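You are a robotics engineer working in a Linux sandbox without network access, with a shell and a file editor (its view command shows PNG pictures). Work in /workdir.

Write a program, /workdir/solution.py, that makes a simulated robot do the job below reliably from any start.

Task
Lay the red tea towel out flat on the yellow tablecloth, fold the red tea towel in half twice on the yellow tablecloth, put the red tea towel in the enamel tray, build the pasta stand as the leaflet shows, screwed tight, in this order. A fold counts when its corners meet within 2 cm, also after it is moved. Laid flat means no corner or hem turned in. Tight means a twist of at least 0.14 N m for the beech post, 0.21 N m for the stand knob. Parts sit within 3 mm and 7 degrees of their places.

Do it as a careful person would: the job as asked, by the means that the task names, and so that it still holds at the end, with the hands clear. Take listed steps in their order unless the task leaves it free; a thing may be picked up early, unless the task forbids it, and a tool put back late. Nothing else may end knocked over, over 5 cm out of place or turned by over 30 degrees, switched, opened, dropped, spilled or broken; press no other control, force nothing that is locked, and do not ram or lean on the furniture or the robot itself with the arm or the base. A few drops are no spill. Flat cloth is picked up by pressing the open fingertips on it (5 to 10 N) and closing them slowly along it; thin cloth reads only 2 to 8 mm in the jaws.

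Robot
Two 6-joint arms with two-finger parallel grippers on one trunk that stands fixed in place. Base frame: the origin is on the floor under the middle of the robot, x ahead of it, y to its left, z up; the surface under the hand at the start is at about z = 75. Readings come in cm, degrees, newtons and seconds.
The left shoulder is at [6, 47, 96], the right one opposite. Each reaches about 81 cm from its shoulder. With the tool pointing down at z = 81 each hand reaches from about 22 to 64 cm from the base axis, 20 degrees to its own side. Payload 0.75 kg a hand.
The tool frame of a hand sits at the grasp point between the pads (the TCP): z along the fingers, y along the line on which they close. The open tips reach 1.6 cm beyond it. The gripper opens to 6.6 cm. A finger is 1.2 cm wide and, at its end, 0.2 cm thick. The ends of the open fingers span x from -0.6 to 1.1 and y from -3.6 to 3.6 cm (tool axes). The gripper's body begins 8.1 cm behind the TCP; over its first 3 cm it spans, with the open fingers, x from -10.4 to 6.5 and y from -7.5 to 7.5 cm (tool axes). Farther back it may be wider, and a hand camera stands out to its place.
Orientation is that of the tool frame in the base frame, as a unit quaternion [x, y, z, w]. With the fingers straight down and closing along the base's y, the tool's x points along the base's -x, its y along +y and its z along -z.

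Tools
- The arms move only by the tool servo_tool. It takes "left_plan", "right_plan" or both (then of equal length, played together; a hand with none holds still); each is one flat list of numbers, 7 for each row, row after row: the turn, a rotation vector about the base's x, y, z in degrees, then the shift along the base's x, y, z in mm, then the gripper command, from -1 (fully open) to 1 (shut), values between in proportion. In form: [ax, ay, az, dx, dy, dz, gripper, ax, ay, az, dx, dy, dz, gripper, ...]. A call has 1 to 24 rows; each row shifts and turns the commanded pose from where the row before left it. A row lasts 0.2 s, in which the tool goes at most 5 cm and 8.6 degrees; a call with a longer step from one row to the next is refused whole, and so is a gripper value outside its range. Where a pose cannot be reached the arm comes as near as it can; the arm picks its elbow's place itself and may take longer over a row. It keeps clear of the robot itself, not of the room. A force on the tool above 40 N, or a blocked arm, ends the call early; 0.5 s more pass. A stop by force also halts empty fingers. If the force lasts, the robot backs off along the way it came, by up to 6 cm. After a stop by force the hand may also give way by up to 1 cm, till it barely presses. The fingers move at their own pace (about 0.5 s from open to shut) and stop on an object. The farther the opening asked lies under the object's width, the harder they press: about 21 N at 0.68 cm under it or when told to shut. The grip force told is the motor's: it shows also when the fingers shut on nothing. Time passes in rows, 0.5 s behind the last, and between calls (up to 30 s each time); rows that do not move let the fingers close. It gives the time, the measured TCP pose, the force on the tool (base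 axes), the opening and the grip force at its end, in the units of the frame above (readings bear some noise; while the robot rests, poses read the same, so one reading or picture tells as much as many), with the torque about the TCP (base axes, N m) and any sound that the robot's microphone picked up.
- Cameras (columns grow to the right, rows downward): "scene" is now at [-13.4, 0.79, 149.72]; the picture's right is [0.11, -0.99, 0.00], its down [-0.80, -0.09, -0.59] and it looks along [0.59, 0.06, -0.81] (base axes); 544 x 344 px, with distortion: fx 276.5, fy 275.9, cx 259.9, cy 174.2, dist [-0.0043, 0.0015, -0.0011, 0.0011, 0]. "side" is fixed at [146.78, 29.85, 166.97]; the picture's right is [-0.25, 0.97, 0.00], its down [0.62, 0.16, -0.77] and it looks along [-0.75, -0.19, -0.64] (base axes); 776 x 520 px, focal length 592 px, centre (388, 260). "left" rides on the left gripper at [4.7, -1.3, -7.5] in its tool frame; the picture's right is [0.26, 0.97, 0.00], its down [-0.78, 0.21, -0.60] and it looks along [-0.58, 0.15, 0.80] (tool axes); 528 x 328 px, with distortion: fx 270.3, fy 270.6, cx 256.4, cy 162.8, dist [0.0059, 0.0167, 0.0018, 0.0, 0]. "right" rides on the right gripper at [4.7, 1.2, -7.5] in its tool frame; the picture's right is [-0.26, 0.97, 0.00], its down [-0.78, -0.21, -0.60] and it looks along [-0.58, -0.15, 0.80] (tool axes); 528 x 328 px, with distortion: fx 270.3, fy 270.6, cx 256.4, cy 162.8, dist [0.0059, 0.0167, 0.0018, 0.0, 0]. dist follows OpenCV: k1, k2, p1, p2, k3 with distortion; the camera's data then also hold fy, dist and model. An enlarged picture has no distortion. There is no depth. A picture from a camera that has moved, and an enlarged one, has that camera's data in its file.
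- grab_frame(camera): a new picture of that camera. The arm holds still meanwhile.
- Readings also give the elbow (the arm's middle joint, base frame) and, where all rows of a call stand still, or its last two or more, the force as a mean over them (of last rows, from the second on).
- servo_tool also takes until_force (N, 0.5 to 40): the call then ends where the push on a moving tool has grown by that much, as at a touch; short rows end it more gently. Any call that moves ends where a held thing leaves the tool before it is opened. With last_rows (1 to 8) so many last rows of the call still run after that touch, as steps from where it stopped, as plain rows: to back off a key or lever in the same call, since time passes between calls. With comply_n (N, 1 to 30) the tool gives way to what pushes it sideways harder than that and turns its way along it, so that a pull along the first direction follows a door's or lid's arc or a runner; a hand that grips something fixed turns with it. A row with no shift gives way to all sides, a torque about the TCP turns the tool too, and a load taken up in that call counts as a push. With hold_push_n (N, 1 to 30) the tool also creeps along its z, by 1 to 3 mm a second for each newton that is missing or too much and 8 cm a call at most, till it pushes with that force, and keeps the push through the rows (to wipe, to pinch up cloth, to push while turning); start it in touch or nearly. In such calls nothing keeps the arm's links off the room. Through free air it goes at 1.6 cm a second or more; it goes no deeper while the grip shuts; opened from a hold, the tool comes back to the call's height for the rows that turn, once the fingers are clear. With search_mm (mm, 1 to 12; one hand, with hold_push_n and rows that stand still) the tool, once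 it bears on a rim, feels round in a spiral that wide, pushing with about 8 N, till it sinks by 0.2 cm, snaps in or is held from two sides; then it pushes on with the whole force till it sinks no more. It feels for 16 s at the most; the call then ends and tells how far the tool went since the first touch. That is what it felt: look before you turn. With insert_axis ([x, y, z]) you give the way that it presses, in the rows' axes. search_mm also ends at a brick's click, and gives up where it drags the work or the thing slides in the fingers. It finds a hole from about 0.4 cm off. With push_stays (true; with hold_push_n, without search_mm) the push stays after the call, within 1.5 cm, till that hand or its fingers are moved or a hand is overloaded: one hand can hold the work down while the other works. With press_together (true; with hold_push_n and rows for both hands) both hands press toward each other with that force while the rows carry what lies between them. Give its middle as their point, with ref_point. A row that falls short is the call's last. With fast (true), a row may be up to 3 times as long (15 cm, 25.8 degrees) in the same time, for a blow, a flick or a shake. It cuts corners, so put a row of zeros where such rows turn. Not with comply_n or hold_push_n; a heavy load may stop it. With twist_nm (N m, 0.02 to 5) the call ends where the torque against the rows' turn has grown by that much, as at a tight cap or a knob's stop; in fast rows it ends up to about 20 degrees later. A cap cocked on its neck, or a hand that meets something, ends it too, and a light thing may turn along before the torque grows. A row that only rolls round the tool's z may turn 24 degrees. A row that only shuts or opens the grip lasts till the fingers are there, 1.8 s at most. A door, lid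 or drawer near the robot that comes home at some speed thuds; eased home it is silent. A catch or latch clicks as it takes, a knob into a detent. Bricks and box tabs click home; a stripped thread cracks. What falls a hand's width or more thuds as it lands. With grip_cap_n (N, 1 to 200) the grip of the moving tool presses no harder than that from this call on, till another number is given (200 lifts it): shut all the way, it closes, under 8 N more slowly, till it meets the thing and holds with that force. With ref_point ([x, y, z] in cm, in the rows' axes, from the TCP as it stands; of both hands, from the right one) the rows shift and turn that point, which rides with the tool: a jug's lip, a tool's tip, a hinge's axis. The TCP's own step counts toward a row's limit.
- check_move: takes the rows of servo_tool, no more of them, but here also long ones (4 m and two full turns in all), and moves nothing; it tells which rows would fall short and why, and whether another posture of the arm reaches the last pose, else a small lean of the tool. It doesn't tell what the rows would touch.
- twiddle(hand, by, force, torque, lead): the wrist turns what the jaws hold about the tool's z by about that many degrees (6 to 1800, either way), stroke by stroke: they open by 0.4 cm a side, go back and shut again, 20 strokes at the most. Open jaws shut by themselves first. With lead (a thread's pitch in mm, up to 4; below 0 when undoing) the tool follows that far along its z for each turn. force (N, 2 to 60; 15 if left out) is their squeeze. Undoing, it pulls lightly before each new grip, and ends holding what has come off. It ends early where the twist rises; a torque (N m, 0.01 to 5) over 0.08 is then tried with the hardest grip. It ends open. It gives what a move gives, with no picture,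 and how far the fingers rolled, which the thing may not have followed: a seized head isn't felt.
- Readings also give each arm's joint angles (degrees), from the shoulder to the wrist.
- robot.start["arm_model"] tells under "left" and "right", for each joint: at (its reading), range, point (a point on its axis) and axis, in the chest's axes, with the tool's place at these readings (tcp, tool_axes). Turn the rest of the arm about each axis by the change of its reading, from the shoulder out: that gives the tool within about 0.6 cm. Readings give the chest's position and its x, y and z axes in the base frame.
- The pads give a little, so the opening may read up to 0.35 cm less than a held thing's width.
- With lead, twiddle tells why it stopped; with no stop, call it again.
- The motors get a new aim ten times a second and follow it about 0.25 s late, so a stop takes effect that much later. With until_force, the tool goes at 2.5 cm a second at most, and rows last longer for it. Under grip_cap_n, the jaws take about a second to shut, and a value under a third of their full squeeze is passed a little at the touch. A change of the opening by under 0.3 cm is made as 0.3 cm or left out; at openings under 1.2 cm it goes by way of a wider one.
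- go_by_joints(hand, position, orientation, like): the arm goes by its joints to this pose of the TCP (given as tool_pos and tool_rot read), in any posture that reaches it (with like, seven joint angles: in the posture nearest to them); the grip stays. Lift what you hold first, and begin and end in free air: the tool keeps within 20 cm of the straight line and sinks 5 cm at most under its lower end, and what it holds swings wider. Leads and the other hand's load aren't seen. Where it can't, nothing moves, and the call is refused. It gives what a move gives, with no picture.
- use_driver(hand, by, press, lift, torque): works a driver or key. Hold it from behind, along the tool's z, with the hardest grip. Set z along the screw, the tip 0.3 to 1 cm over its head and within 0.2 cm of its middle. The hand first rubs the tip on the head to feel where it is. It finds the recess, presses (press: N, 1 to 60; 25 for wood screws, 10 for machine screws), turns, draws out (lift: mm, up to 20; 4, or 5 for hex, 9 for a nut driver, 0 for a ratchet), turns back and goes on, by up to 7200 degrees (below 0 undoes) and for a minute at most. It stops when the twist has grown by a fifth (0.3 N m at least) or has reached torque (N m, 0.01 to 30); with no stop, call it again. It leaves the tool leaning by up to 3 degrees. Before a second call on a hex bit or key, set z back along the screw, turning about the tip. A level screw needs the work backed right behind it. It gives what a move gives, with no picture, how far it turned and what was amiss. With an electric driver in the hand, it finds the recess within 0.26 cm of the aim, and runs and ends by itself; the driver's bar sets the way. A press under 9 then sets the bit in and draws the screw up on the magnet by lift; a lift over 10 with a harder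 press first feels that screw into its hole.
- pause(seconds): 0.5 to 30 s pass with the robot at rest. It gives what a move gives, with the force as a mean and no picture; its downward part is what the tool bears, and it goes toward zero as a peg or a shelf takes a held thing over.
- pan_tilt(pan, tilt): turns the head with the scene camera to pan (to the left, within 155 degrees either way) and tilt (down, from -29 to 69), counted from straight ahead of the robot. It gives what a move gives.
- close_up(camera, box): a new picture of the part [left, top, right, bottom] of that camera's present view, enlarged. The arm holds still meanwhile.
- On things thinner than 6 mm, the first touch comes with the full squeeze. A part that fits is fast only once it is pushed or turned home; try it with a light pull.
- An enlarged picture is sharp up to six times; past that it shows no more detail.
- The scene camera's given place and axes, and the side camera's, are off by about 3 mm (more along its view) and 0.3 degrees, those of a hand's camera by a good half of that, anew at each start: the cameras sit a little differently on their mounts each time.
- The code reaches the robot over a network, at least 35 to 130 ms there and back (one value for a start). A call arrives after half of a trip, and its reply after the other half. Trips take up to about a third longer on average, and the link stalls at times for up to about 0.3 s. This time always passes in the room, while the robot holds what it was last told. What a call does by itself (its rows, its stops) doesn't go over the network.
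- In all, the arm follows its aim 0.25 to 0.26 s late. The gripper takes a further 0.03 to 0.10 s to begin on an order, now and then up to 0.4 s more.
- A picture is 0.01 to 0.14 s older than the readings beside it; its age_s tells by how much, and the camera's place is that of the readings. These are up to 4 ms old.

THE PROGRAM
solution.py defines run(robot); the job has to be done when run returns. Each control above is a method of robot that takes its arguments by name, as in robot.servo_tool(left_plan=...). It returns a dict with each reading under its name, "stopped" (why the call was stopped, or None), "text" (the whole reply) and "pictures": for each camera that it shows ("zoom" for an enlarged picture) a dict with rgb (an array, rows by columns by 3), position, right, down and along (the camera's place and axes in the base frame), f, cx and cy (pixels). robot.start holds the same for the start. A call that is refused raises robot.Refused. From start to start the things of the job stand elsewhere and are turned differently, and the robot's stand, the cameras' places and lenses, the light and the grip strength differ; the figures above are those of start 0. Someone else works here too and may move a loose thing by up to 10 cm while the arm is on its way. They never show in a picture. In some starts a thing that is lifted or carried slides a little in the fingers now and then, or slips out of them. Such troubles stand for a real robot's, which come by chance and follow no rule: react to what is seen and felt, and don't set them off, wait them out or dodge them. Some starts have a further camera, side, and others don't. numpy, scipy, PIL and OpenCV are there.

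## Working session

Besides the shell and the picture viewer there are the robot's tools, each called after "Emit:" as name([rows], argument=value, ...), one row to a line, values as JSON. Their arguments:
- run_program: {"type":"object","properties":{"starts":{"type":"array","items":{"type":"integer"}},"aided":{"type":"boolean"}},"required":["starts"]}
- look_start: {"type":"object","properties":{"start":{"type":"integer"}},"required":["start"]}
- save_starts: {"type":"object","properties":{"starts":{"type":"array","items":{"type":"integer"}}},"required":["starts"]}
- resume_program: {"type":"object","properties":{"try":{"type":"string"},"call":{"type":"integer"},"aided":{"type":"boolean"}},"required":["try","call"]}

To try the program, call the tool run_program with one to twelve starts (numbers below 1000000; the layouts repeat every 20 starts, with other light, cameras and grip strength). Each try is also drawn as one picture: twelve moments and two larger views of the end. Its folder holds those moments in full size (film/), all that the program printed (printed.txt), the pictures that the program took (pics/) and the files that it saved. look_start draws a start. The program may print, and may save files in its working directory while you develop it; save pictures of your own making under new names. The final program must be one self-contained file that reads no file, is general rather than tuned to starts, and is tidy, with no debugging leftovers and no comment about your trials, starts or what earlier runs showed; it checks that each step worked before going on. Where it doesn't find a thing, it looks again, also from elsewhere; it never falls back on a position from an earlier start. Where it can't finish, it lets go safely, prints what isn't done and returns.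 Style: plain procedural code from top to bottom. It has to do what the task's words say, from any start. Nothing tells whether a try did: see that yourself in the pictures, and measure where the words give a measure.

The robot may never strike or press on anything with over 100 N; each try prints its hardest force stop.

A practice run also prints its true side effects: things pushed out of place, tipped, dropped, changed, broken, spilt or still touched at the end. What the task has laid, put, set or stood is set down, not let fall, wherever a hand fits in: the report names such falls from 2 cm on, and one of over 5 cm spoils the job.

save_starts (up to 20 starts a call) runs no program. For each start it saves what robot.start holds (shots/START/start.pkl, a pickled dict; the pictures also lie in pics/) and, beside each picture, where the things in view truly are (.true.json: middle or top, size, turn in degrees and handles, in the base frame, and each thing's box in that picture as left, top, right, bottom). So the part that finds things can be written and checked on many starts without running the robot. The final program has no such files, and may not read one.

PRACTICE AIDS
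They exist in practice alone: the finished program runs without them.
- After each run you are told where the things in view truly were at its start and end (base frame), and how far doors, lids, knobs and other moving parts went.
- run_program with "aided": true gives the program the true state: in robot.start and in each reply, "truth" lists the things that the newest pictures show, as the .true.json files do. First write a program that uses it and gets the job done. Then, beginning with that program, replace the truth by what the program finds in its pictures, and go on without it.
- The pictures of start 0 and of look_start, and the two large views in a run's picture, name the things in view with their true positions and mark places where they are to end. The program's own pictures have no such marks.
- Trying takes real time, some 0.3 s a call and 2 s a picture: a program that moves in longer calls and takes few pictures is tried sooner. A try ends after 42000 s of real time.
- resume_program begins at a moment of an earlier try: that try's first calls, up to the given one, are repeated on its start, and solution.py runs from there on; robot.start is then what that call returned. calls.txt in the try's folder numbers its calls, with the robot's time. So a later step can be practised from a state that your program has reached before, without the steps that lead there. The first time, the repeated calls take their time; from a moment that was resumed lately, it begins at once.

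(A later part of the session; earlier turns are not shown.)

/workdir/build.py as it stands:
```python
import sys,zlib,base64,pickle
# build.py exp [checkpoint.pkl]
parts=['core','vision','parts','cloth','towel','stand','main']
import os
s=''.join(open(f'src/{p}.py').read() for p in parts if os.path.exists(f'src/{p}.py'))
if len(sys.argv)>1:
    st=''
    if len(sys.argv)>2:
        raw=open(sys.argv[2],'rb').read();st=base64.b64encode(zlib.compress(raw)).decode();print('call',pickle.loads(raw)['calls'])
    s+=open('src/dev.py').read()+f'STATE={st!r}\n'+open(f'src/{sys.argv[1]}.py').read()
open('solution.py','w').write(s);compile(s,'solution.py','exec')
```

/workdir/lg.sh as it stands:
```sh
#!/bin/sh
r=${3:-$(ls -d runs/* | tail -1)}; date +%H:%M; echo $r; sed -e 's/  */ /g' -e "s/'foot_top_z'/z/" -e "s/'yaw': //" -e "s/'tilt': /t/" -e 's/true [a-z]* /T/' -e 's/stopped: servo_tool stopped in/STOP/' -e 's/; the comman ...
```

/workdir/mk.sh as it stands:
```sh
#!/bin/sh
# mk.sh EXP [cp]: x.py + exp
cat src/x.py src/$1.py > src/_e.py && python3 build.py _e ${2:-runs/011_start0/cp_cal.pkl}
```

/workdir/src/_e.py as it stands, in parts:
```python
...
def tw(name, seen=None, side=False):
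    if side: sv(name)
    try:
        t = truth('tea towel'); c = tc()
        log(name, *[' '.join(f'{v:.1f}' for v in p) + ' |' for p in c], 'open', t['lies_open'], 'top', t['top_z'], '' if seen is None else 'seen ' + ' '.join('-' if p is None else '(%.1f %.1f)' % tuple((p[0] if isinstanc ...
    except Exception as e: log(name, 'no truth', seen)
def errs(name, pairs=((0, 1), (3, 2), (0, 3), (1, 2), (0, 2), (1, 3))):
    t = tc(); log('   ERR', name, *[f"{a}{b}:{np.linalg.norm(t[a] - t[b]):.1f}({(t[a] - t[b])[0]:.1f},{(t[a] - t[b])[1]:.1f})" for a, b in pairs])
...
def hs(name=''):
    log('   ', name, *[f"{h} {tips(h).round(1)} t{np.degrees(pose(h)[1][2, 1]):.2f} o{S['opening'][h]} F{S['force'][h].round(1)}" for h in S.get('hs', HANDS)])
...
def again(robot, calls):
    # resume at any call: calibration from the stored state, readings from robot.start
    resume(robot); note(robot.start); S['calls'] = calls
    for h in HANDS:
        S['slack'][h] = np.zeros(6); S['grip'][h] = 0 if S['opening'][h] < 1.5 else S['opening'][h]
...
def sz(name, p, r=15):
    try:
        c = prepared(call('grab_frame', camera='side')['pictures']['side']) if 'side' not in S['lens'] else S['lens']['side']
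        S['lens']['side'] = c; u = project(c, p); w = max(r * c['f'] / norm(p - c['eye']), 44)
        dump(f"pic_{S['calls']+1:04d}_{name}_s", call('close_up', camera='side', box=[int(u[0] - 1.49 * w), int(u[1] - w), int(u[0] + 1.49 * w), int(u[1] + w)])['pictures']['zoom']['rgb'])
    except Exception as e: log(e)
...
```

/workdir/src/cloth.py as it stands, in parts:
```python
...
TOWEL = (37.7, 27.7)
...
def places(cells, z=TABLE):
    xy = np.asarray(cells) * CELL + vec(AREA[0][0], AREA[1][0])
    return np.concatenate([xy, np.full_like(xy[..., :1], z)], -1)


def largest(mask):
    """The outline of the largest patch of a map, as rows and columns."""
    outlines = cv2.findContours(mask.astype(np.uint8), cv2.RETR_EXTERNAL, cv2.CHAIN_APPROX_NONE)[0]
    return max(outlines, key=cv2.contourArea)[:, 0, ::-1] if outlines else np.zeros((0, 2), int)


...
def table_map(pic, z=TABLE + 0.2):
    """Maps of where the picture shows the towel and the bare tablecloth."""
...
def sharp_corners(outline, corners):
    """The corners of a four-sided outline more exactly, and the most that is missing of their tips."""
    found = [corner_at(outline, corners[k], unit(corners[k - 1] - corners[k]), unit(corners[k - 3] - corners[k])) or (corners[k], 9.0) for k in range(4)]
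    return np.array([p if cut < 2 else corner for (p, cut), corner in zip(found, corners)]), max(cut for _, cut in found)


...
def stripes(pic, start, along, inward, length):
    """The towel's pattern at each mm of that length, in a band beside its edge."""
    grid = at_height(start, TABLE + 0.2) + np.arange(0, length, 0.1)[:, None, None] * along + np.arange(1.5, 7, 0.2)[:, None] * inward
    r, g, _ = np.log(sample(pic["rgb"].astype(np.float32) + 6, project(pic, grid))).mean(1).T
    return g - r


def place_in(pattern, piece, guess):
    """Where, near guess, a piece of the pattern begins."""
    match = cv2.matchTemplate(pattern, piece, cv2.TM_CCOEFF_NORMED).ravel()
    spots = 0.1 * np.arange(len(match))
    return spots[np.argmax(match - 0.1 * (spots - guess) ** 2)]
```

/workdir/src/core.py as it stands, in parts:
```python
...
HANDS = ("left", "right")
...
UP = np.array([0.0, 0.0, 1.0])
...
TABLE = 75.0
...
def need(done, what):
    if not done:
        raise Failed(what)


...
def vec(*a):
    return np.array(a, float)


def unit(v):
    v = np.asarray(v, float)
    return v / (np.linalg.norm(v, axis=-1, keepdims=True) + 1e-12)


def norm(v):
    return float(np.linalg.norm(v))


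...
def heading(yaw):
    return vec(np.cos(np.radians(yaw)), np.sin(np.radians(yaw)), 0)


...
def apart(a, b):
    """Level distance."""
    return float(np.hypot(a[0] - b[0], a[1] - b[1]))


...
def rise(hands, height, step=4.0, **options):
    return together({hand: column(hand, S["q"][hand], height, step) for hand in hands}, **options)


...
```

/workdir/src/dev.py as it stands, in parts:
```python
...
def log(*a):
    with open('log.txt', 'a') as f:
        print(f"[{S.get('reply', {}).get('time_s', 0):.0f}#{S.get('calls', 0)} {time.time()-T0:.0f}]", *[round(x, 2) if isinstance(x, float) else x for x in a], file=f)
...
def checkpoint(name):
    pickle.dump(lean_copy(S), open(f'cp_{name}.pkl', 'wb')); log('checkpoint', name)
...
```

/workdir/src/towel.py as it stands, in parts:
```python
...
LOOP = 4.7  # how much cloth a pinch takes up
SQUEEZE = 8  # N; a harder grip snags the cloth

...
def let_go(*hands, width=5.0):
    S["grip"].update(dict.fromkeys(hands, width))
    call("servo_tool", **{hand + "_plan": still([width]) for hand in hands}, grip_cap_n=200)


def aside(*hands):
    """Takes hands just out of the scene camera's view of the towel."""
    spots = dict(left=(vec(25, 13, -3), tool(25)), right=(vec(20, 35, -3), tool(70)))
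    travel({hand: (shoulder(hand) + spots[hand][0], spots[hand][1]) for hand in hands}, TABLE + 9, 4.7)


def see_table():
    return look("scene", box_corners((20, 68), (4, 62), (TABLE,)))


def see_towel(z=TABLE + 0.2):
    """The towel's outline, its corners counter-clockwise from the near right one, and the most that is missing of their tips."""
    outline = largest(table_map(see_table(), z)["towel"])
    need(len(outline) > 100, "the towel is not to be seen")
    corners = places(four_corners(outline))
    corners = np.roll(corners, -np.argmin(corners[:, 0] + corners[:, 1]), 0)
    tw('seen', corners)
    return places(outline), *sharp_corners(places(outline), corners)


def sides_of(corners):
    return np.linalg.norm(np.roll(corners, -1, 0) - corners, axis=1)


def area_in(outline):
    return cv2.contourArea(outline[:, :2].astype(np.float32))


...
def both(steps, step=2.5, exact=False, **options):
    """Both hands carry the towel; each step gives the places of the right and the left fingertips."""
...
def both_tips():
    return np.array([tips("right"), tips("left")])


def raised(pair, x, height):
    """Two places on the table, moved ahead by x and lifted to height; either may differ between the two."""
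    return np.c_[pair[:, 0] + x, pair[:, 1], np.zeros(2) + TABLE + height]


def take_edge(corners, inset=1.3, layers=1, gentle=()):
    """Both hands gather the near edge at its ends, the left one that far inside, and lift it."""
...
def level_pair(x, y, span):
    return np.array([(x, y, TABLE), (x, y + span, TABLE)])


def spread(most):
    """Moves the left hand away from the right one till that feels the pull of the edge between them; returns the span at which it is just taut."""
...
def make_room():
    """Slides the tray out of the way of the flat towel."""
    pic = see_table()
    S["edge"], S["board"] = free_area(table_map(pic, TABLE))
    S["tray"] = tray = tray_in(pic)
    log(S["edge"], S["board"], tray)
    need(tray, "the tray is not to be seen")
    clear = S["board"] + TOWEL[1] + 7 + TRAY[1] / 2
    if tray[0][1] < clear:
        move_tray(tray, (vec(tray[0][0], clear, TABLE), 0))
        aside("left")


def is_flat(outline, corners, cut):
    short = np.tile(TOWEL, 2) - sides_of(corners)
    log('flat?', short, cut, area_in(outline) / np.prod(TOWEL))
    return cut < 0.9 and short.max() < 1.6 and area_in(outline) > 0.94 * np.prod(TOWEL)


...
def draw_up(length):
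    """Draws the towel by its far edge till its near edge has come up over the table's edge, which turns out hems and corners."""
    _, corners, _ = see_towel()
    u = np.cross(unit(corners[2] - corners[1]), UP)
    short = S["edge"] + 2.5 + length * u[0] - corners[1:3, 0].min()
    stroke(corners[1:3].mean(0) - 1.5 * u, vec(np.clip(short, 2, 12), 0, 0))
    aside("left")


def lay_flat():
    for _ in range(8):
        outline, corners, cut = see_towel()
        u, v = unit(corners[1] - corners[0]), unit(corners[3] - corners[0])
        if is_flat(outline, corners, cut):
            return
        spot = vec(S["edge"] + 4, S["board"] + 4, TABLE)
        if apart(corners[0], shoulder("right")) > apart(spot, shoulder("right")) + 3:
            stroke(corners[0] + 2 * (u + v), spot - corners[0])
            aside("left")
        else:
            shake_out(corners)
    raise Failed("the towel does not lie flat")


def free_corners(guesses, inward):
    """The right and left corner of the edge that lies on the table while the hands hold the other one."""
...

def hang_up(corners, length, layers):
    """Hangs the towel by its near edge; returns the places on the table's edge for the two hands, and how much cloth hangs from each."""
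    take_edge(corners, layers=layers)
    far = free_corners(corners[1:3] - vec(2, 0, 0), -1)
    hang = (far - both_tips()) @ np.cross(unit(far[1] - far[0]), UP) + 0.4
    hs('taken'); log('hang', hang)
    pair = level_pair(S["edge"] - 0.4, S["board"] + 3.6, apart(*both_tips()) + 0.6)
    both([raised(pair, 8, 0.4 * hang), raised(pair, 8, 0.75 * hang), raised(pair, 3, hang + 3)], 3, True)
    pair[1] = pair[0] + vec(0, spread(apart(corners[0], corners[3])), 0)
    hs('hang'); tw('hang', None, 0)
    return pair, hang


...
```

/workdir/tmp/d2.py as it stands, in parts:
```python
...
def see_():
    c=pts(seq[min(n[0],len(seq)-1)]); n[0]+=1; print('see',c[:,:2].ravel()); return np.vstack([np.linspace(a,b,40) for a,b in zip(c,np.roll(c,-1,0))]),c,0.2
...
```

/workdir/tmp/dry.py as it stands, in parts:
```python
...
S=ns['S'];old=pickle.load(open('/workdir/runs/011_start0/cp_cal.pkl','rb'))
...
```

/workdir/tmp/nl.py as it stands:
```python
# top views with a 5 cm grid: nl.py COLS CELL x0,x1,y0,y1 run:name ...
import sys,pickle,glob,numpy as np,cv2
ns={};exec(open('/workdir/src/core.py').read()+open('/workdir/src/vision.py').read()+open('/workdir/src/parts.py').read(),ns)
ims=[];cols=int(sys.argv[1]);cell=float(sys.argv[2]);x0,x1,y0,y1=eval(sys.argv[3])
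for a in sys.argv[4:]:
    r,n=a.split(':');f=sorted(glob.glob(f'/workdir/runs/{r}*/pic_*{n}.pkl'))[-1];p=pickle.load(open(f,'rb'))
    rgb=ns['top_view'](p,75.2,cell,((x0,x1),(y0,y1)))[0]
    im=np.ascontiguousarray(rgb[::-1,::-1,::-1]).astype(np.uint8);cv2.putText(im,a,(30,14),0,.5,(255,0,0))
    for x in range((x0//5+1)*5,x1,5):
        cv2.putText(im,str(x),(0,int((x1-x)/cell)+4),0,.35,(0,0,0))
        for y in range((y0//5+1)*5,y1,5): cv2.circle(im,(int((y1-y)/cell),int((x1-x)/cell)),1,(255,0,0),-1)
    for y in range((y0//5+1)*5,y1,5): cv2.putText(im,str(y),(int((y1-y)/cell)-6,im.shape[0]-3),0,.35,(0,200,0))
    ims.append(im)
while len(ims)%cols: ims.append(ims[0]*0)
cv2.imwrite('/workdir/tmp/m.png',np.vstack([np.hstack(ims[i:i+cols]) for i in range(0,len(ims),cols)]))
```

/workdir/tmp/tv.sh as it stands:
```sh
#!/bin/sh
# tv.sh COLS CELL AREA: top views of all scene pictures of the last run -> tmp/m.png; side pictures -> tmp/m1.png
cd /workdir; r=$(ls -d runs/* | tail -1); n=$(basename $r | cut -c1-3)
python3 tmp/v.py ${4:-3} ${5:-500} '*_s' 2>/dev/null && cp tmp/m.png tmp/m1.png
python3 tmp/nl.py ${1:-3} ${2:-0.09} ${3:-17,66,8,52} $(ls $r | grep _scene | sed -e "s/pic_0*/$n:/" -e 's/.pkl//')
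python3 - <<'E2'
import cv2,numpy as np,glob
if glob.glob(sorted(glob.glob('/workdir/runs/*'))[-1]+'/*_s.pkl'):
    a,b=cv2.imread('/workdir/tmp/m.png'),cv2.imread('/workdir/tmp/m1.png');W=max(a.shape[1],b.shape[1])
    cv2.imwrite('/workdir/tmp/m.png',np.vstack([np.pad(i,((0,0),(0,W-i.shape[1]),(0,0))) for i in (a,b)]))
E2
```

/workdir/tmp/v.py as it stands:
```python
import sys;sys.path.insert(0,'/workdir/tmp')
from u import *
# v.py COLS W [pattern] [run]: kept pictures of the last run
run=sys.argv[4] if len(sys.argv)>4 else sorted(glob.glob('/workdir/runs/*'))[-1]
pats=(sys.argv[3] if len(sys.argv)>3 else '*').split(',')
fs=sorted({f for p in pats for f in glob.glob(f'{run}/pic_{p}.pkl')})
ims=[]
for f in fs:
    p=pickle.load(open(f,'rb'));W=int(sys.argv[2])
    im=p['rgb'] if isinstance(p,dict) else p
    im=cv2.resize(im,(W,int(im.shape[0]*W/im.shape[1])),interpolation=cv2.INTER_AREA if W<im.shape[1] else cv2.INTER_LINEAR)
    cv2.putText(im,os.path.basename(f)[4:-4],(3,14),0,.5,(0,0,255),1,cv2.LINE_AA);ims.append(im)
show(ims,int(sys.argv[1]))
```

View /workdir/tmp/m.png

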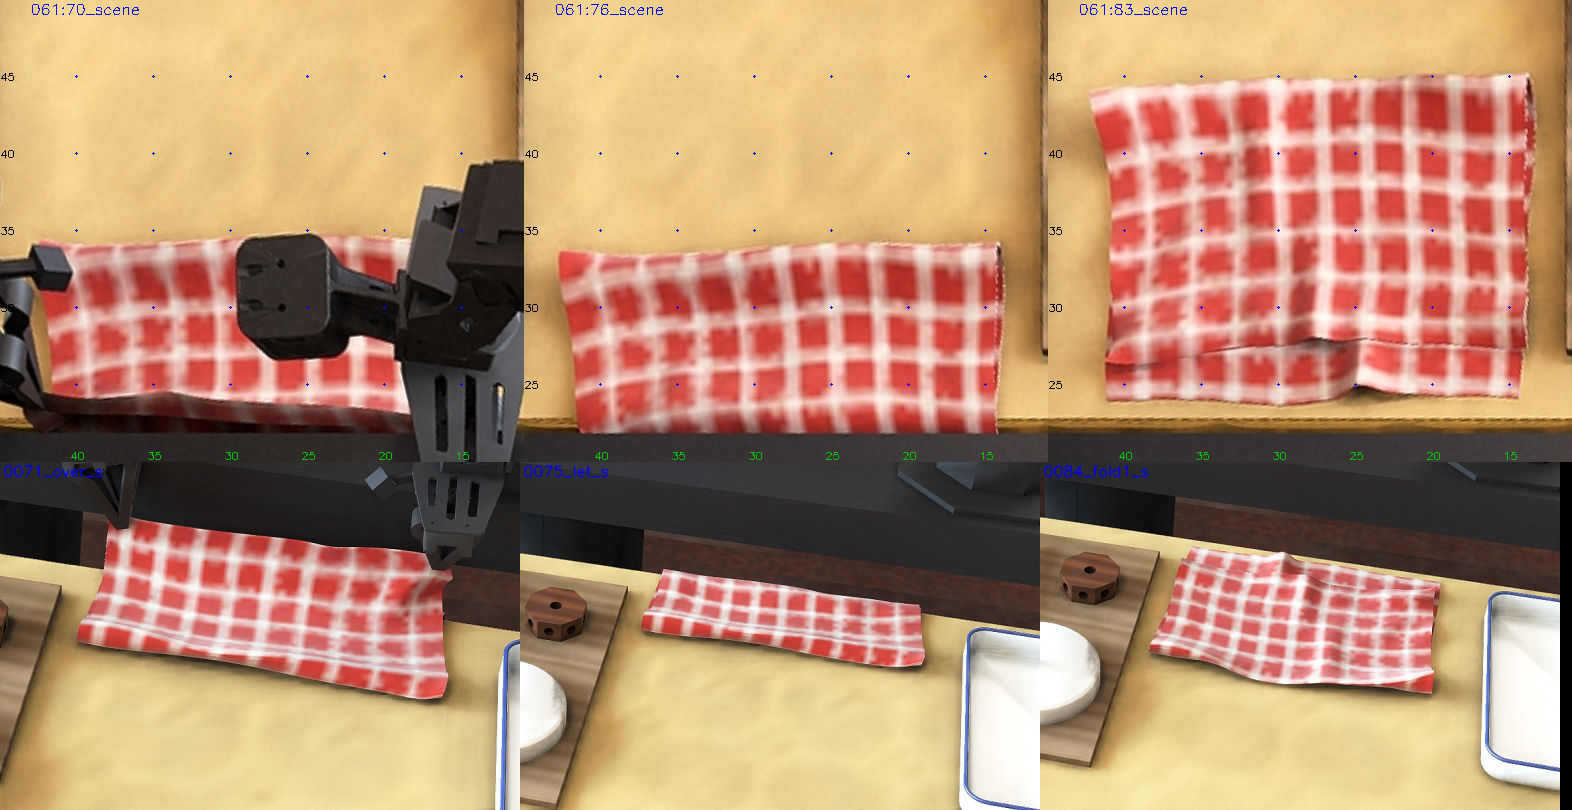

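```bash
cd /workdir && cp src/towel.py tmp/towel_T1.py && python3 - <<'EOF'
s=open('src/towel.py').read()
a=s.index('def hang_up(')
s=s[:a]+'''def hang_up(corners, layers):
    """Hangs the towel by its near edge; returns the places on the table's edge for the two hands, and about how much cloth hangs from each."""
    take_edge(corners, layers=layers)
    far = free_corners(corners[1:3] - vec(2, 0, 0), -1)
    hang = (far - both_tips()) @ np.cross(unit(far[1] - far[0]), UP) + 0.8
    hs('taken'); log('hang', hang)
    pair = level_pair(S["edge"] - 0.5, S["board"] + 3.6, apart(*both_tips()) + 0.6)
    both([raised(pair, 8, 0.4 * hang), raised(pair, 8, 0.75 * hang), raised(pair, 3, hang + 3)], 3, True)
    pair[1] = pair[0] + vec(0, spread(apart(corners[0], corners[3])), 0)
    hs('hang'); tw('hang', None, 0)
    return pair, hang


def sag(height):
    """How much longer dragged cloth is than the level way to the hand that holds it at that height."""
    return np.sqrt(height ** 2 + 2 * DRAG * height) - DRAG * np.arccosh(1 + height / DRAG)


def overhang(pair, hang, patterns):
    """How much of the dragged towel hangs over the table's edge at each side, and from each hand, judged by its pattern."""
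    pic, held = see_table(), both_tips()
    drawn = held[:, 0] - pair[:, 0] + sag(held[:, 2] - TABLE)
    pieces = [stripes(pic, p + vec(1, -1.3 * side, 0), heading(0), heading(90 * side), 5) for p, side in zip(pair, (1, -1))]
    over = np.array([place_in(*args) for args in zip(patterns, pieces, hang - drawn + 1)]) - 1
    hs('drawn'); tw('drawn'); log('over', over, 'hang', over + drawn)
    return over, over + drawn


def lay_down(pair, hang, length, patterns):
    """Lets the towel's end down beside the table and draws it out over that, till as much hangs over as the hands will drop there."""
    both([raised(pair, -2.1, hang + 2.5), raised(pair, -2.1, hang - 9)], 1.5, True)
    height = 0.6 * (hang.mean() - 14)
    run = hang - 7.5 - sag(height)
    both([raised(pair, share * run, max(np.sqrt(1 - share ** 2) * (hang.min() - 10), height)) for share in (0.25, 0.5, 0.75, 0.9, 1)], 1.5, True)
    over, hang = overhang(pair, hang, patterns)
    both([both_tips() + np.outer(np.clip(over - (length - hang + SPARE + 1), 0, 5), heading(0))], 1.0, True)
    return overhang(pair, hang, patterns)


def lay_over(pair, top, crease):
    """Comes back over the lower half and lets the edge fall over the table's."""
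    way = [(back * top, height * top) for back, height in ((-0.3, 0.75), (0.2, 0.75), (0.5, 0.56), (0.72, 0.38))] + [(top - SPARE, 3.2)]
    both([raised(pair, np.maximum(crease - back, -2), height) for back, height in way], 1.5, True)
    hs('over'); see_table(); tw('over')
    let_go(*HANDS)
    rise(HANDS, TABLE + 10, rest=0)
    aside(*HANDS)


def fold(towel, length, layers):
    """Folds the towel in half, with the crease at its far side."""
    c = towel["corners"]
    patterns = [stripes(towel["pic"], c[far], unit(c[near] - c[far]), unit(c[3 - far] - c[far]), 20) for far, near in ((1, 0), (2, 3))]
    pair, hang = hang_up(c, layers)
    S['args'] = pair, hang, length, patterns
    checkpoint('hang')
    over, hang = lay_down(pair, hang, length, patterns)
    S['args'] = pair, hang, length, over
    checkpoint('half')
    lay_over(pair, hang - length / 2, length / 2 - over)
'''
s=s.replace('''SQUEEZE = 8 ''','''DRAG = 15.0  # the pull on dragged cloth, as the length of cloth that weighs as much
SPARE = 1.25  # how much cloth the bends at the crease and at the fingertips take up
SQUEEZE = 8 ''')
s=s.replace('''    outline = largest(table_map(see_table(), z)["towel"])
    need(len(outline) > 100''','''    pic = see_table()
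    outline = largest(table_map(pic, z)["towel"])
    need(len(outline) > 100''')
s=s.replace('''    return places(outline), *sharp_corners(places(outline), corners)''','''    corners, cut = sharp_corners(places(outline), corners)
    return dict(pic=pic, outline=places(outline), corners=corners, cut=cut)''')
s=s.replace('''def is_flat(outline, corners, cut):
    short = np.tile(TOWEL, 2) - sides_of(corners)
    log('flat?', short, cut, area_in(outline) / np.prod(TOWEL))
    return cut < 0.9 and short.max() < 1.6 and area_in(outline) > 0.94 * np.prod(TOWEL)''','''def is_flat(towel):
    short = np.tile(TOWEL, 2) - sides_of(towel["corners"])
    log('flat?', short, towel["cut"], area_in(towel["outline"]) / np.prod(TOWEL))
    return towel["cut"] < 0.9 and short.max() < 1.6 and area_in(towel["outline"]) > 0.94 * np.prod(TOWEL)''')
s=s.replace('''    _, corners, _ = see_towel()
    u = np.cross''','''    corners = see_towel()["corners"]
    u = np.cross''')
s=s.replace('''        outline, corners, cut = see_towel()
        u, v = unit(corners[1] - corners[0]), unit(corners[3] - corners[0])
        if is_flat(outline, corners, cut):
            return
''','''        towel = see_towel()
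        corners = towel["corners"]
        u, v = unit(corners[1] - corners[0]), unit(corners[3] - corners[0])
        if is_flat(towel):
            return towel
''')
open('src/towel.py','w').write(s)
EOF
cat > src/e24.py <<'EOF'

def run(robot):
    again(robot, 47)
    fold(see_towel(), TOWEL[0], 1); sz('let', vec(30, 28, 75), 18)
    checkpoint('let')
    draw_up(TOWEL[0] / 2)
    see_towel(); errs('fold1', ((0, 1), (3, 2))); checkpoint('fold1'); sz('fold1', vec(36, 28, 75), 18)
EOF
cat tmp/d2.py tmp/d2x.py; python3 - <<'EOF'
import numpy as np
for hang in (34,24):
    H=.6*(hang-14);sag=lambda h,a=15:np.sqrt(h*h+2*a*h)-a*np.arccosh(1+h/a)
    run=hang-7.5-sag(H)
    for s in (0,.25,.5,.75,.9,1):
        h=max(np.sqrt(1-s*s)*(hang-10),H);print(hang,round(s*run,1),round(h,1),'chord',round(np.hypot(s*run,h),1),'L-shape',round(s*run+h,1),'avail',hang-7.5)
EOF
```

```text
exec(open('/workdir/tmp/dry.py').read())
seq=eval(sys.argv[1]); n=[0]
def pts(a): return np.c_[np.reshape(a,(-1,2)),np.full(len(a)//2,75.)]
def see_():
    c=pts(seq[min(n[0],len(seq)-1)]); n[0]+=1; print('see',c[:,:2].ravel()); return np.vstack([np.linspace(a,b,40) for a,b in zip(c,np.roll(c,-1,0))]),c,0.2
def close_(d,p,*a):
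    for h in d:
        pp,RR=ns['pose'](h); ns['move'](h,pp+5.7*d[h]-0.6*ns['UP'],RR); S['opening'][h]=.3
    return True
S.update(edge=22.3,board=11.6,tray=(np.array([40,48.,75]),10))
no=lambda *a,**k:0
ns.update(tw=no,see_towel=see_,again=no,fresh=no,keep=no,errs=no,press=no,bear=no,close_along=close_,see_table=no,free_area=lambda m:(22.3,11.6),table_map=no,tray_in=lambda p:S['tray'],
  free_corners=lambda m,a,b,w:np.array([m-w/2*a,m+w/2*a])+b)
exec(open('/workdir/tmp/d2x.py').read())
ns['run'](R)
ns['spread']=lambda m:m-2.6
ns['free_corners']=lambda g,i:g
34 0.0 24.0 chord 24.0 L-shape 24.0 avail 26.5
34 5.5 23.2 chord 23.9 L-shape 28.7 avail 26.5
34 11.0 20.8 chord 23.5 L-shape 31.8 avail 26.5
34 16.5 15.9 chord 22.9 L-shape 32.3 avail 26.5
34 19.7 12.0 chord 23.1 L-shape 31.7 avail 26.5
34 21.9 12.0 chord 25.0 L-shape 33.9 avail 26.5
24 0.0 14.0 chord 14.0 L-shape 14.0 avail 16.5
24 3.7 13.6 chord 14.1 L-shape 17.3 avail 16.5
24 7.4 12.1 chord 14.2 L-shape 19.5 avail 16.5
24 11.1 9.3 chord 14.5 L-shape 20.4 avail 16.5
24 13.3 6.1 chord 14.7 L-shape 19.4 avail 16.5
24 14.8 6.0 chord 16.0 L-shape 20.8 avail 16.5
```

```bash
cd /workdir && cat > tmp/d2x.py <<'EOF'
ns['spread']=lambda m:m-2.6
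ns['free_corners']=lambda g,i:g
def see2(*a):
    o,c,k=see_(); return dict(pic=None,outline=o,corners=c,cut=k)
ns.update(see_towel=see2,stripes=no,place_in=lambda p,q,g:g)
EOF
./mk.sh e24 runs/055_start0/cp_flat.pkl && python3 tmp/d2.py "[(27.6,15,64.8,17.2,62,44.8,25.4,42.4),(21.8,14.6,34,14.6,34,42.4,21.8,42)]" 2>&1 | tail -22 | cut -c1-200
```

```text
call 47
see [27.6 15.  64.8 17.2 62.  44.8 25.4 42.4]
travel right 13 maxstep 9.0 lo [ 54.  29.  52.   0.  44. -45.] hi [64. 57. 55. 25. 96. 54.] [29.8 16.1 79.7]
travel left 13 maxstep 9.0 lo [14. -6. 89.  0. 33. 29.] hi [ 29.   1. 148.   3.  91. 106.] [27.7 41.3 79.7]
both right 8 maxstep 7.0 lo [ 61.  62.  43.   1.  42. -48.] hi [ 69.  66.  47.  27.  50. -26.] [29.6 16.3 77.5]
both left 8 maxstep 2.0 lo [ 12.   3. 143.   3.  23. 103.] hi [ 13.  12. 149.   3.  27. 105.] [27.6 41.5 77.5]
both right 14 maxstep 4.0 lo [ 69.  29.  43.   1.  50. -26.] hi [ 73.  62.  47.   1.  61. -18.] [ 24.8  15.2 111.9]
both left 14 maxstep 8.0 lo [ 13. -30. 104.   3.  27. 100.] hi [ 16.   3. 149.   3. 105. 105.] [ 24.8  41.1 111.4]
both right 13 maxstep 1.0 lo [ 73.  29.  46.   1.  57. -18.] hi [ 77.  38.  48.   1.  66. -14.] [19.7 15.2 99.9]
both left 13 maxstep 3.0 lo [ 16. -41. 104.   3.  86. 104.] hi [ 25. -30. 134.   3. 107. 113.] [19.7 40.1 99.4]
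both right 22 maxstep 3.0 lo [ 58.  38.  43.   1.  37. -33.] hi [ 77.  56.  48.   1.  66. -14.] [43.8 15.2 86.8]
both left 22 maxstep 3.0 lo [ 10. -41. 110.   3.  56.  98.] hi [ 25.  12. 134.   3.  86. 113.] [43.2 40.1 86.8]
both right 20 maxstep 3.0 lo [ 57.  53.  44.   0.  30. -36.] hi [ 76.  60.  47.   1.  61. -15.] [20.8 15.2 78.2]
both left 20 maxstep 4.0 lo [  9. -10. 108.   3.  40.  99.] hi [ 24.  13. 151.   3.  58. 112.] [20.8 40.1 78.2]
travel left 14 maxstep 9.0 lo [-28. -11. 126.   2.  55.  -6.] hi [ 24.  -9. 148.   3.  62. 112.] [30.7 59.9 91.4]
travel right 14 maxstep 7.0 lo [ 60.  13.  40.   1.  68. -15.] hi [ 76.  57.  99.   1.  69. -11.] [ 25.9 -12.3  91.4]
see [21.8 14.6 34.  14.6 34.  42.4 21.8 42. ]
travel left 11 maxstep 7.0 lo [-28.  -9. 125.   2.  40.  -6.] hi [ 35.  13. 126.   3.  62.  -3.] [32.5 28.5 79.7]
stroke left 12 maxstep 2.0 lo [ 27.  19. 107.   3.  33. -10.] hi [ 35.  29. 127.   3.  42.  -3.] [42.2 28.5 75.7]
travel left 11 maxstep 6.0 lo [-28.  -9. 105.   2.  46. -10.] hi [ 27.  26. 126.   3.  62.  -6.] [30.7 59.9 91.4]
see [21.8 14.6 34.  14.6 34.  42.4 21.8 42. ]
```

Emit:
resume_program(try="055_start0", call=47, aided=true)

```text
start 0: the program ran to its end; ended at 145 s after 39 calls; force stops 0; side effects: towel tray was pushed out of place; picture: runs/062_start0/film.png
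truly, at the start (base frame, cm): red tea towel middle [46.5, 27.4, 76.0], its own corners [[29.7, 34.5, 75.1], [28.4, 21.3, 75.1], [63.8, 21.8, 75.1], [61.5, 36.3, 75.1]], 51% lying open; yellow tablecloth top [58.6, 16.1, 75.0], turned -90.0 degrees; towel tray top [39.6, 48.6, 75.4], turned -75.0 degrees; marble foot middle [50.1, 3.1, 77.6], turned -90.0 degrees; walnut hub middle [34.6, 5.1, 77.0], turned -90.0 degrees; brass washer middle [49.1, -12.9, 76.9], turned -90.0 degrees; drying rod middle [36.1, -2.4, 77.1], turned -90.0 degrees; drying rod middle [36.1, -6.2, 77.1], turned -90.0 degrees; drying rod middle [36.1, -10.0, 77.1], turned -90.0 degrees; drying rod middle [36.1, -13.8, 77.1], turned -90.0 degrees; drying rod middle [36.1, -17.6, 77.1], turned -90.0 degrees; drying rod middle [36.1, -21.4, 77.1], turned -90.0 degrees; drying rod middle [36.1, -25.2, 77.1], turned -90.0 degrees; drying rod middle [36.1, -29.0, 77.1], turned -90.0 degrees; beech post middle [55.6, -17.8, 77.7], turned 0.0 degrees; stand knob middle [49.1, -20.9, 77.4], turned -90.0 degrees
truly, at the end (base frame, cm): red tea towel middle [34.9, 27.8, 75.2], its own corners [[24.9, 41.8, 75.8], [26.2, 14.4, 75.1], [27.0, 13.7, 75.1], [25.1, 40.5, 75.1]], 53% lying open; yellow tablecloth top [58.6, 16.1, 75.0], turned -90.0 degrees; towel tray top [39.7, 55.2, 75.4], turned -90.0 degrees; marble foot middle [50.1, 3.1, 77.6], turned -90.0 degrees; walnut hub middle [34.6, 5.1, 77.0], turned -90.0 degrees; brass washer middle [49.1, -12.9, 76.9], turned -90.0 degrees; drying rod middle [36.1, -2.4, 77.1], turned -90.0 degrees; drying rod middle [36.1, -6.2, 77.1], turned -90.0 degrees; drying rod middle [36.1, -10.0, 77.1], turned -90.0 degrees; drying rod middle [36.1,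 -13.8, 77.1], turned -90.0 degrees; drying rod middle [36.1, -17.6, 77.1], turned -90.0 degrees; drying rod middle [36.1, -21.4, 77.1], turned -90.0 degrees; drying rod middle [36.1, -25.2, 77.1], turned -90.0 degrees; drying rod middle [36.1, -29.0, 77.1], turned -90.0 degrees; beech post middle [55.6, -17.8, 77.7], turned 0.0 degrees; stand knob middle [49.1, -20.9, 77.4], turned -90.0 degrees
```

```bash
cd /workdir && ./lg.sh 'exact\| bear\|spread' 200; tmp/tv.sh 6 0.14 17,56,8,44 3 400
```

```text
15:04
runs/062_start0
79#48 seen 27.2 14.8 75.2 | 65.1 17.2 75.1 | 62.5 44.9 75.1 | 24.9 42.2 75.6 | open 1.0 top 75.6 seen (27.6 15.0) (64.8 17.2) (62.0 44.8) (25.4 42.4)
92#54 pinched left [29.8 41.2 75.] t0.53 o0.29 F[-9.2 -0.3 15.1] right [32.2 17.6 75.6] t0.22 o0.54 F[-7.9 -9.4 8.6]
96#57 free 29.4 17.2 77.1 | 62.3 19.2 75.1 | 57.9 46.5 75.1 | 26.3 43.4 77.3 | open 0.9 top 79.3 seen (62.0 19.1) (57.8 46.5)
96#57 taken left [26.6 41.3 77.3] t0.52 o0.29 F[1.4 1.1 2.3] right [29.3 17.7 77.4] t-11.90 o0.18 F[1.4 2.7 -2.8]
96#57 hang [33.37 32.43]
103#61 hang left [25.3 41.2 110.6] t-0.49 o0.29 F[4.1 -4.5 2.9] right [25.1 15.3 111.4] t-11.63 o0.18 F[4.6 15.1 4.7]
103#61 hang 25.2 14.9 111.0 | 24.9 17.4 76.4 | 26.5 44.0 78.6 | 25.5 43.5 110.5 | open 0.06 top 112.6 
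103#61 checkpoint hang
114#66 drawn left [42.9 41.1 86.4] t0.09 o0.29 F[-0.9 -0.6 -4.9] right [43.8 15.3 86.1] t-21.52 o0.18 F[-6.7 -12.6 -0.8]
114#66 drawn 44.0 14.9 85.8 | 20.5 16.1 65.9 | 21.4 43.5 67.2 | 42.7 43.1 86.2 | open 0.63 top 88.1 
114#66 over [8.7 7.6] hang [34.65 32.69]
116#68 drawn left [43.1 41.1 86.5] t0.12 o0.29 F[-4.1 0.1 0.3] right [47.3 15.3 86.2] t-29.29 o0.18 F[-6.9 -8.5 0.3]
116#68 drawn 47.4 14.9 85.8 | 20.5 14.4 69.7 | 21.7 41.9 69.2 | 42.7 43.1 86.3 | open 0.69 top 88.2 
116#68 over [5.2 8.2] hang [34.59 33.56]
116#68 checkpoint half
123#71 over left [20.4 41. 79.1] t13.60 o0.29 F[-1.1 -2. 2.6] right [21.2 15. 78.4] t-5.32 o0.18 F[-2.6 -4.8 1.8]
123#72 over 21.3 14.7 78.2 | 21.2 14.2 69.5 | 21.4 41.5 67.4 | 20.3 43.1 79.4 | open 0.37 top 80.9 
130#76 checkpoint let
130#77 seen 21.5 14.8 68.9 | 21.7 14.2 69.2 | 21.4 41.5 67.3 | 20.7 42.2 66.7 | open 0.36 top 77.2 seen (21.8 14.4) (34.6 15.4) (32.6 43.4) (21.8 42.0)
141#82 stroked left [43.9 28.5 75.2] t0.08 o0.0 F[3.8 -4.1 4.1] right [26.1 -12. 92.9] t-0.50 o4.97 F[4. 6. -0.3]
145#85 seen 26.6 14.7 75.1 | 27.4 13.9 75.1 | 25.5 40.8 75.1 | 25.3 42.0 75.8 | open 0.53 top 77.0 seen (27.4 14.2) (46.2 14.8) (44.6 42.8) (25.6 42.0)
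145#85 ERR fold1 01:1.1(-0.8,0.7) 32:1.5(-0.2,1.3)
145#85 checkpoint fold1
```

View /workdir/tmp/m.png

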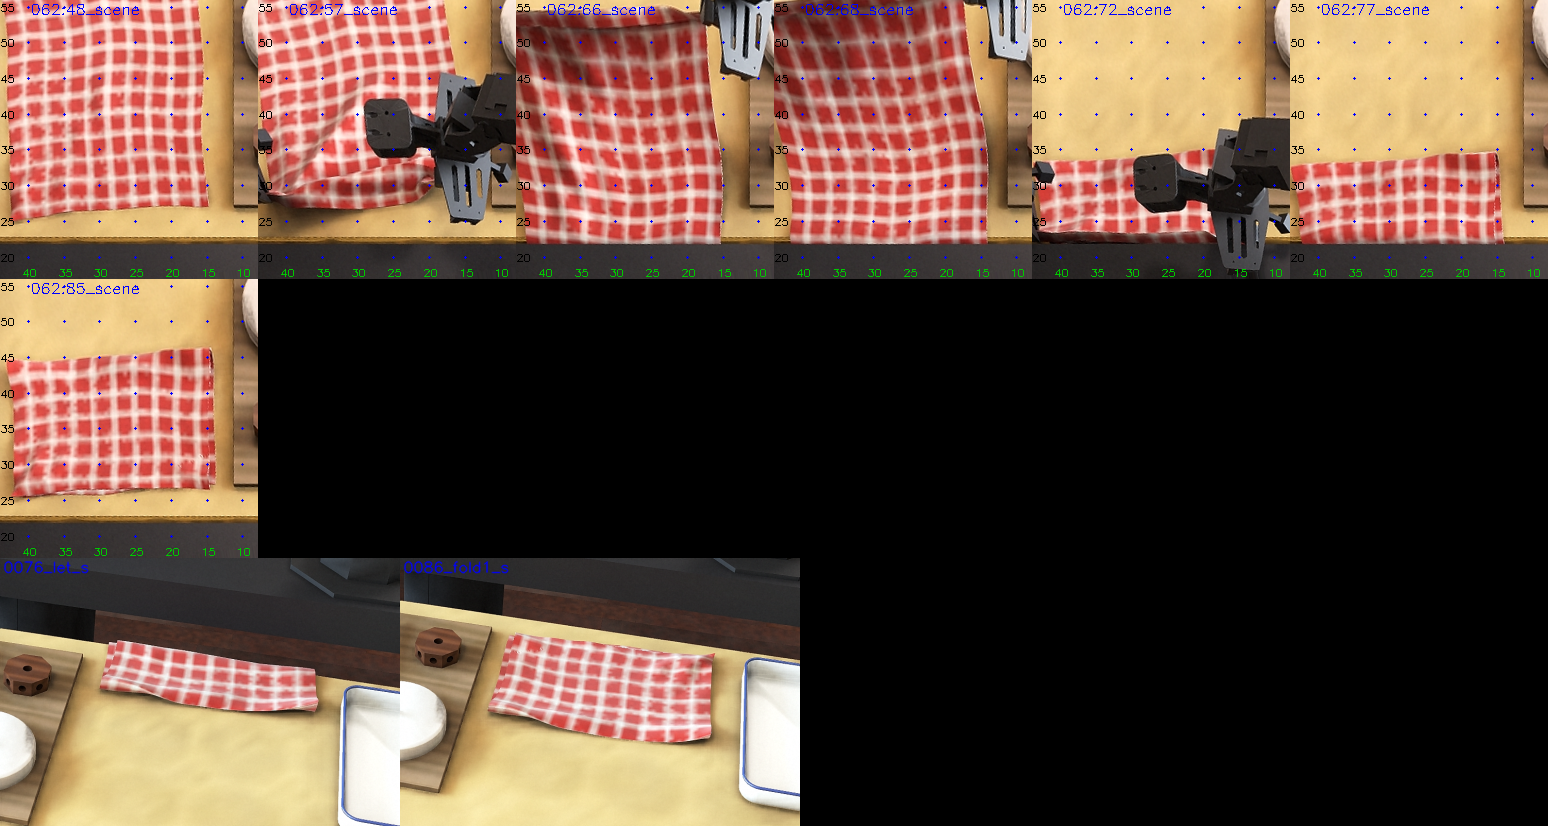

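```bash
cd /workdir; cat > tmp/trx.py <<'EOF'
import numpy as np
from scipy.optimize import minimize
def R(a): return np.array([[np.cos(a),-np.sin(a)],[np.sin(a),np.cos(a)]])
C=np.array([(-1,-1),(1,-1),(1,1),(-1,1)])*np.array([18.85,27.7])/2
def sim(c,way,k2=85,inset=2):
    r0=C[2]-inset;a=0;P=c+r0;out=[]
    for w in way:
        n=int(np.linalg.norm(w-P)/0.5)+1;v=(w-P)/n
        for _ in range(n):
            r=R(a)@r0;a+=(r[0]*v[1]-r[1]*v[0])/(r@r+k2);P=P+v;r=R(a)@r0
            out.append((*(P-r+C@R(a).T).ravel(),np.degrees(a),np.degrees(np.arccos(r@v/np.linalg.norm(r)/np.linalg.norm(v)))))
    return np.array(out)
c=np.array([34.5,28.])
for way in ([(56,40),(56,16)],[(54,37),(56,16)],[(52,38),(56,28),(54,17)],[(54,38),(57,28),(55,16.5)],[(52,39),(56,34),(57,26),(55,16.5)],[(56,37),(58,27),(56,16.5)]):
  for k2 in (70,95):
    o=sim(c,np.array(way,float),k2);print(way,k2,'miny %.1f maxy %.1f minx %.1f ang %.0f phi %.0f'%(o[:,1:8:2].min(),o[:,1:8:2].max(),o[:,0:8:2].min(),o[-1,8],o[:,9].max()),o[-1,:8].round(1))
EOF
python3 tmp/trx.py
```

```text
[(56, 40), (56, 16)] 70 miny 13.8 maxy 49.8 minx 24.9 ang -96 phi 118 [32.3 35.5 30.2 16.8 57.8 13.8 59.8 32.5]
[(56, 40), (56, 16)] 95 miny 12.6 maxy 49.3 minx 25.1 ang -89 phi 120 [30.1 32.5 30.3 13.7 58.  14.  57.8 32.9]
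[(54, 37), (56, 16)] 70 miny 12.3 maxy 47.3 minx 24.1 ang -91 phi 111 [30.5 33.1 30.3 14.3 58.  14.  58.2 32.8]
[(54, 37), (56, 16)] 95 miny 10.7 maxy 46.8 minx 24.2 ang -84 phi 113 [28.7 30.1 30.6 11.4 58.2 14.2 56.3 33. ]
[(52, 38), (56, 28), (54, 17)] 70 miny 12.3 maxy 47.0 minx 24.3 ang -90 phi 100 [28.4 34.  28.3 15.2 56.  15.  56.1 33.8]
[(52, 38), (56, 28), (54, 17)] 95 miny 10.8 maxy 46.5 minx 24.8 ang -83 phi 104 [26.5 30.7 28.7 12.  56.2 15.2 54.  34. ]
[(54, 38), (57, 28), (55, 16.5)] 70 miny 13.1 maxy 47.8 minx 24.6 ang -94 phi 101 [30.6 35.1 29.2 16.3 56.9 14.4 58.2 33.2]
[(54, 38), (57, 28), (55, 16.5)] 95 miny 11.6 maxy 47.4 minx 24.9 ang -87 phi 103 [28.4 31.9 29.4 13.1 57.1 14.6 56.1 33.4]
[(52, 39), (56, 34), (57, 26), (55, 16.5)] 70 miny 13.4 maxy 47.6 minx 24.7 ang -95 phi 97 [30.8 35.5 29.2 16.7 56.8 14.3 58.4 33.1]
[(52, 39), (56, 34), (57, 26), (55, 16.5)] 95 miny 11.8 maxy 47.1 minx 25.0 ang -88 phi 100 [28.6 32.3 29.4 13.4 57.1 14.6 56.3 33.4]
[(56, 37), (58, 27), (56, 16.5)] 70 miny 13.4 maxy 48.0 minx 24.4 ang -95 phi 102 [32.  35.6 30.2 16.9 57.8 14.3 59.5 33.1]
[(56, 37), (58, 27), (56, 16.5)] 95 miny 12.1 maxy 47.5 minx 24.8 ang -88 phi 104 [29.8 32.5 30.4 13.7 58.1 14.6 57.5 33.4]
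```

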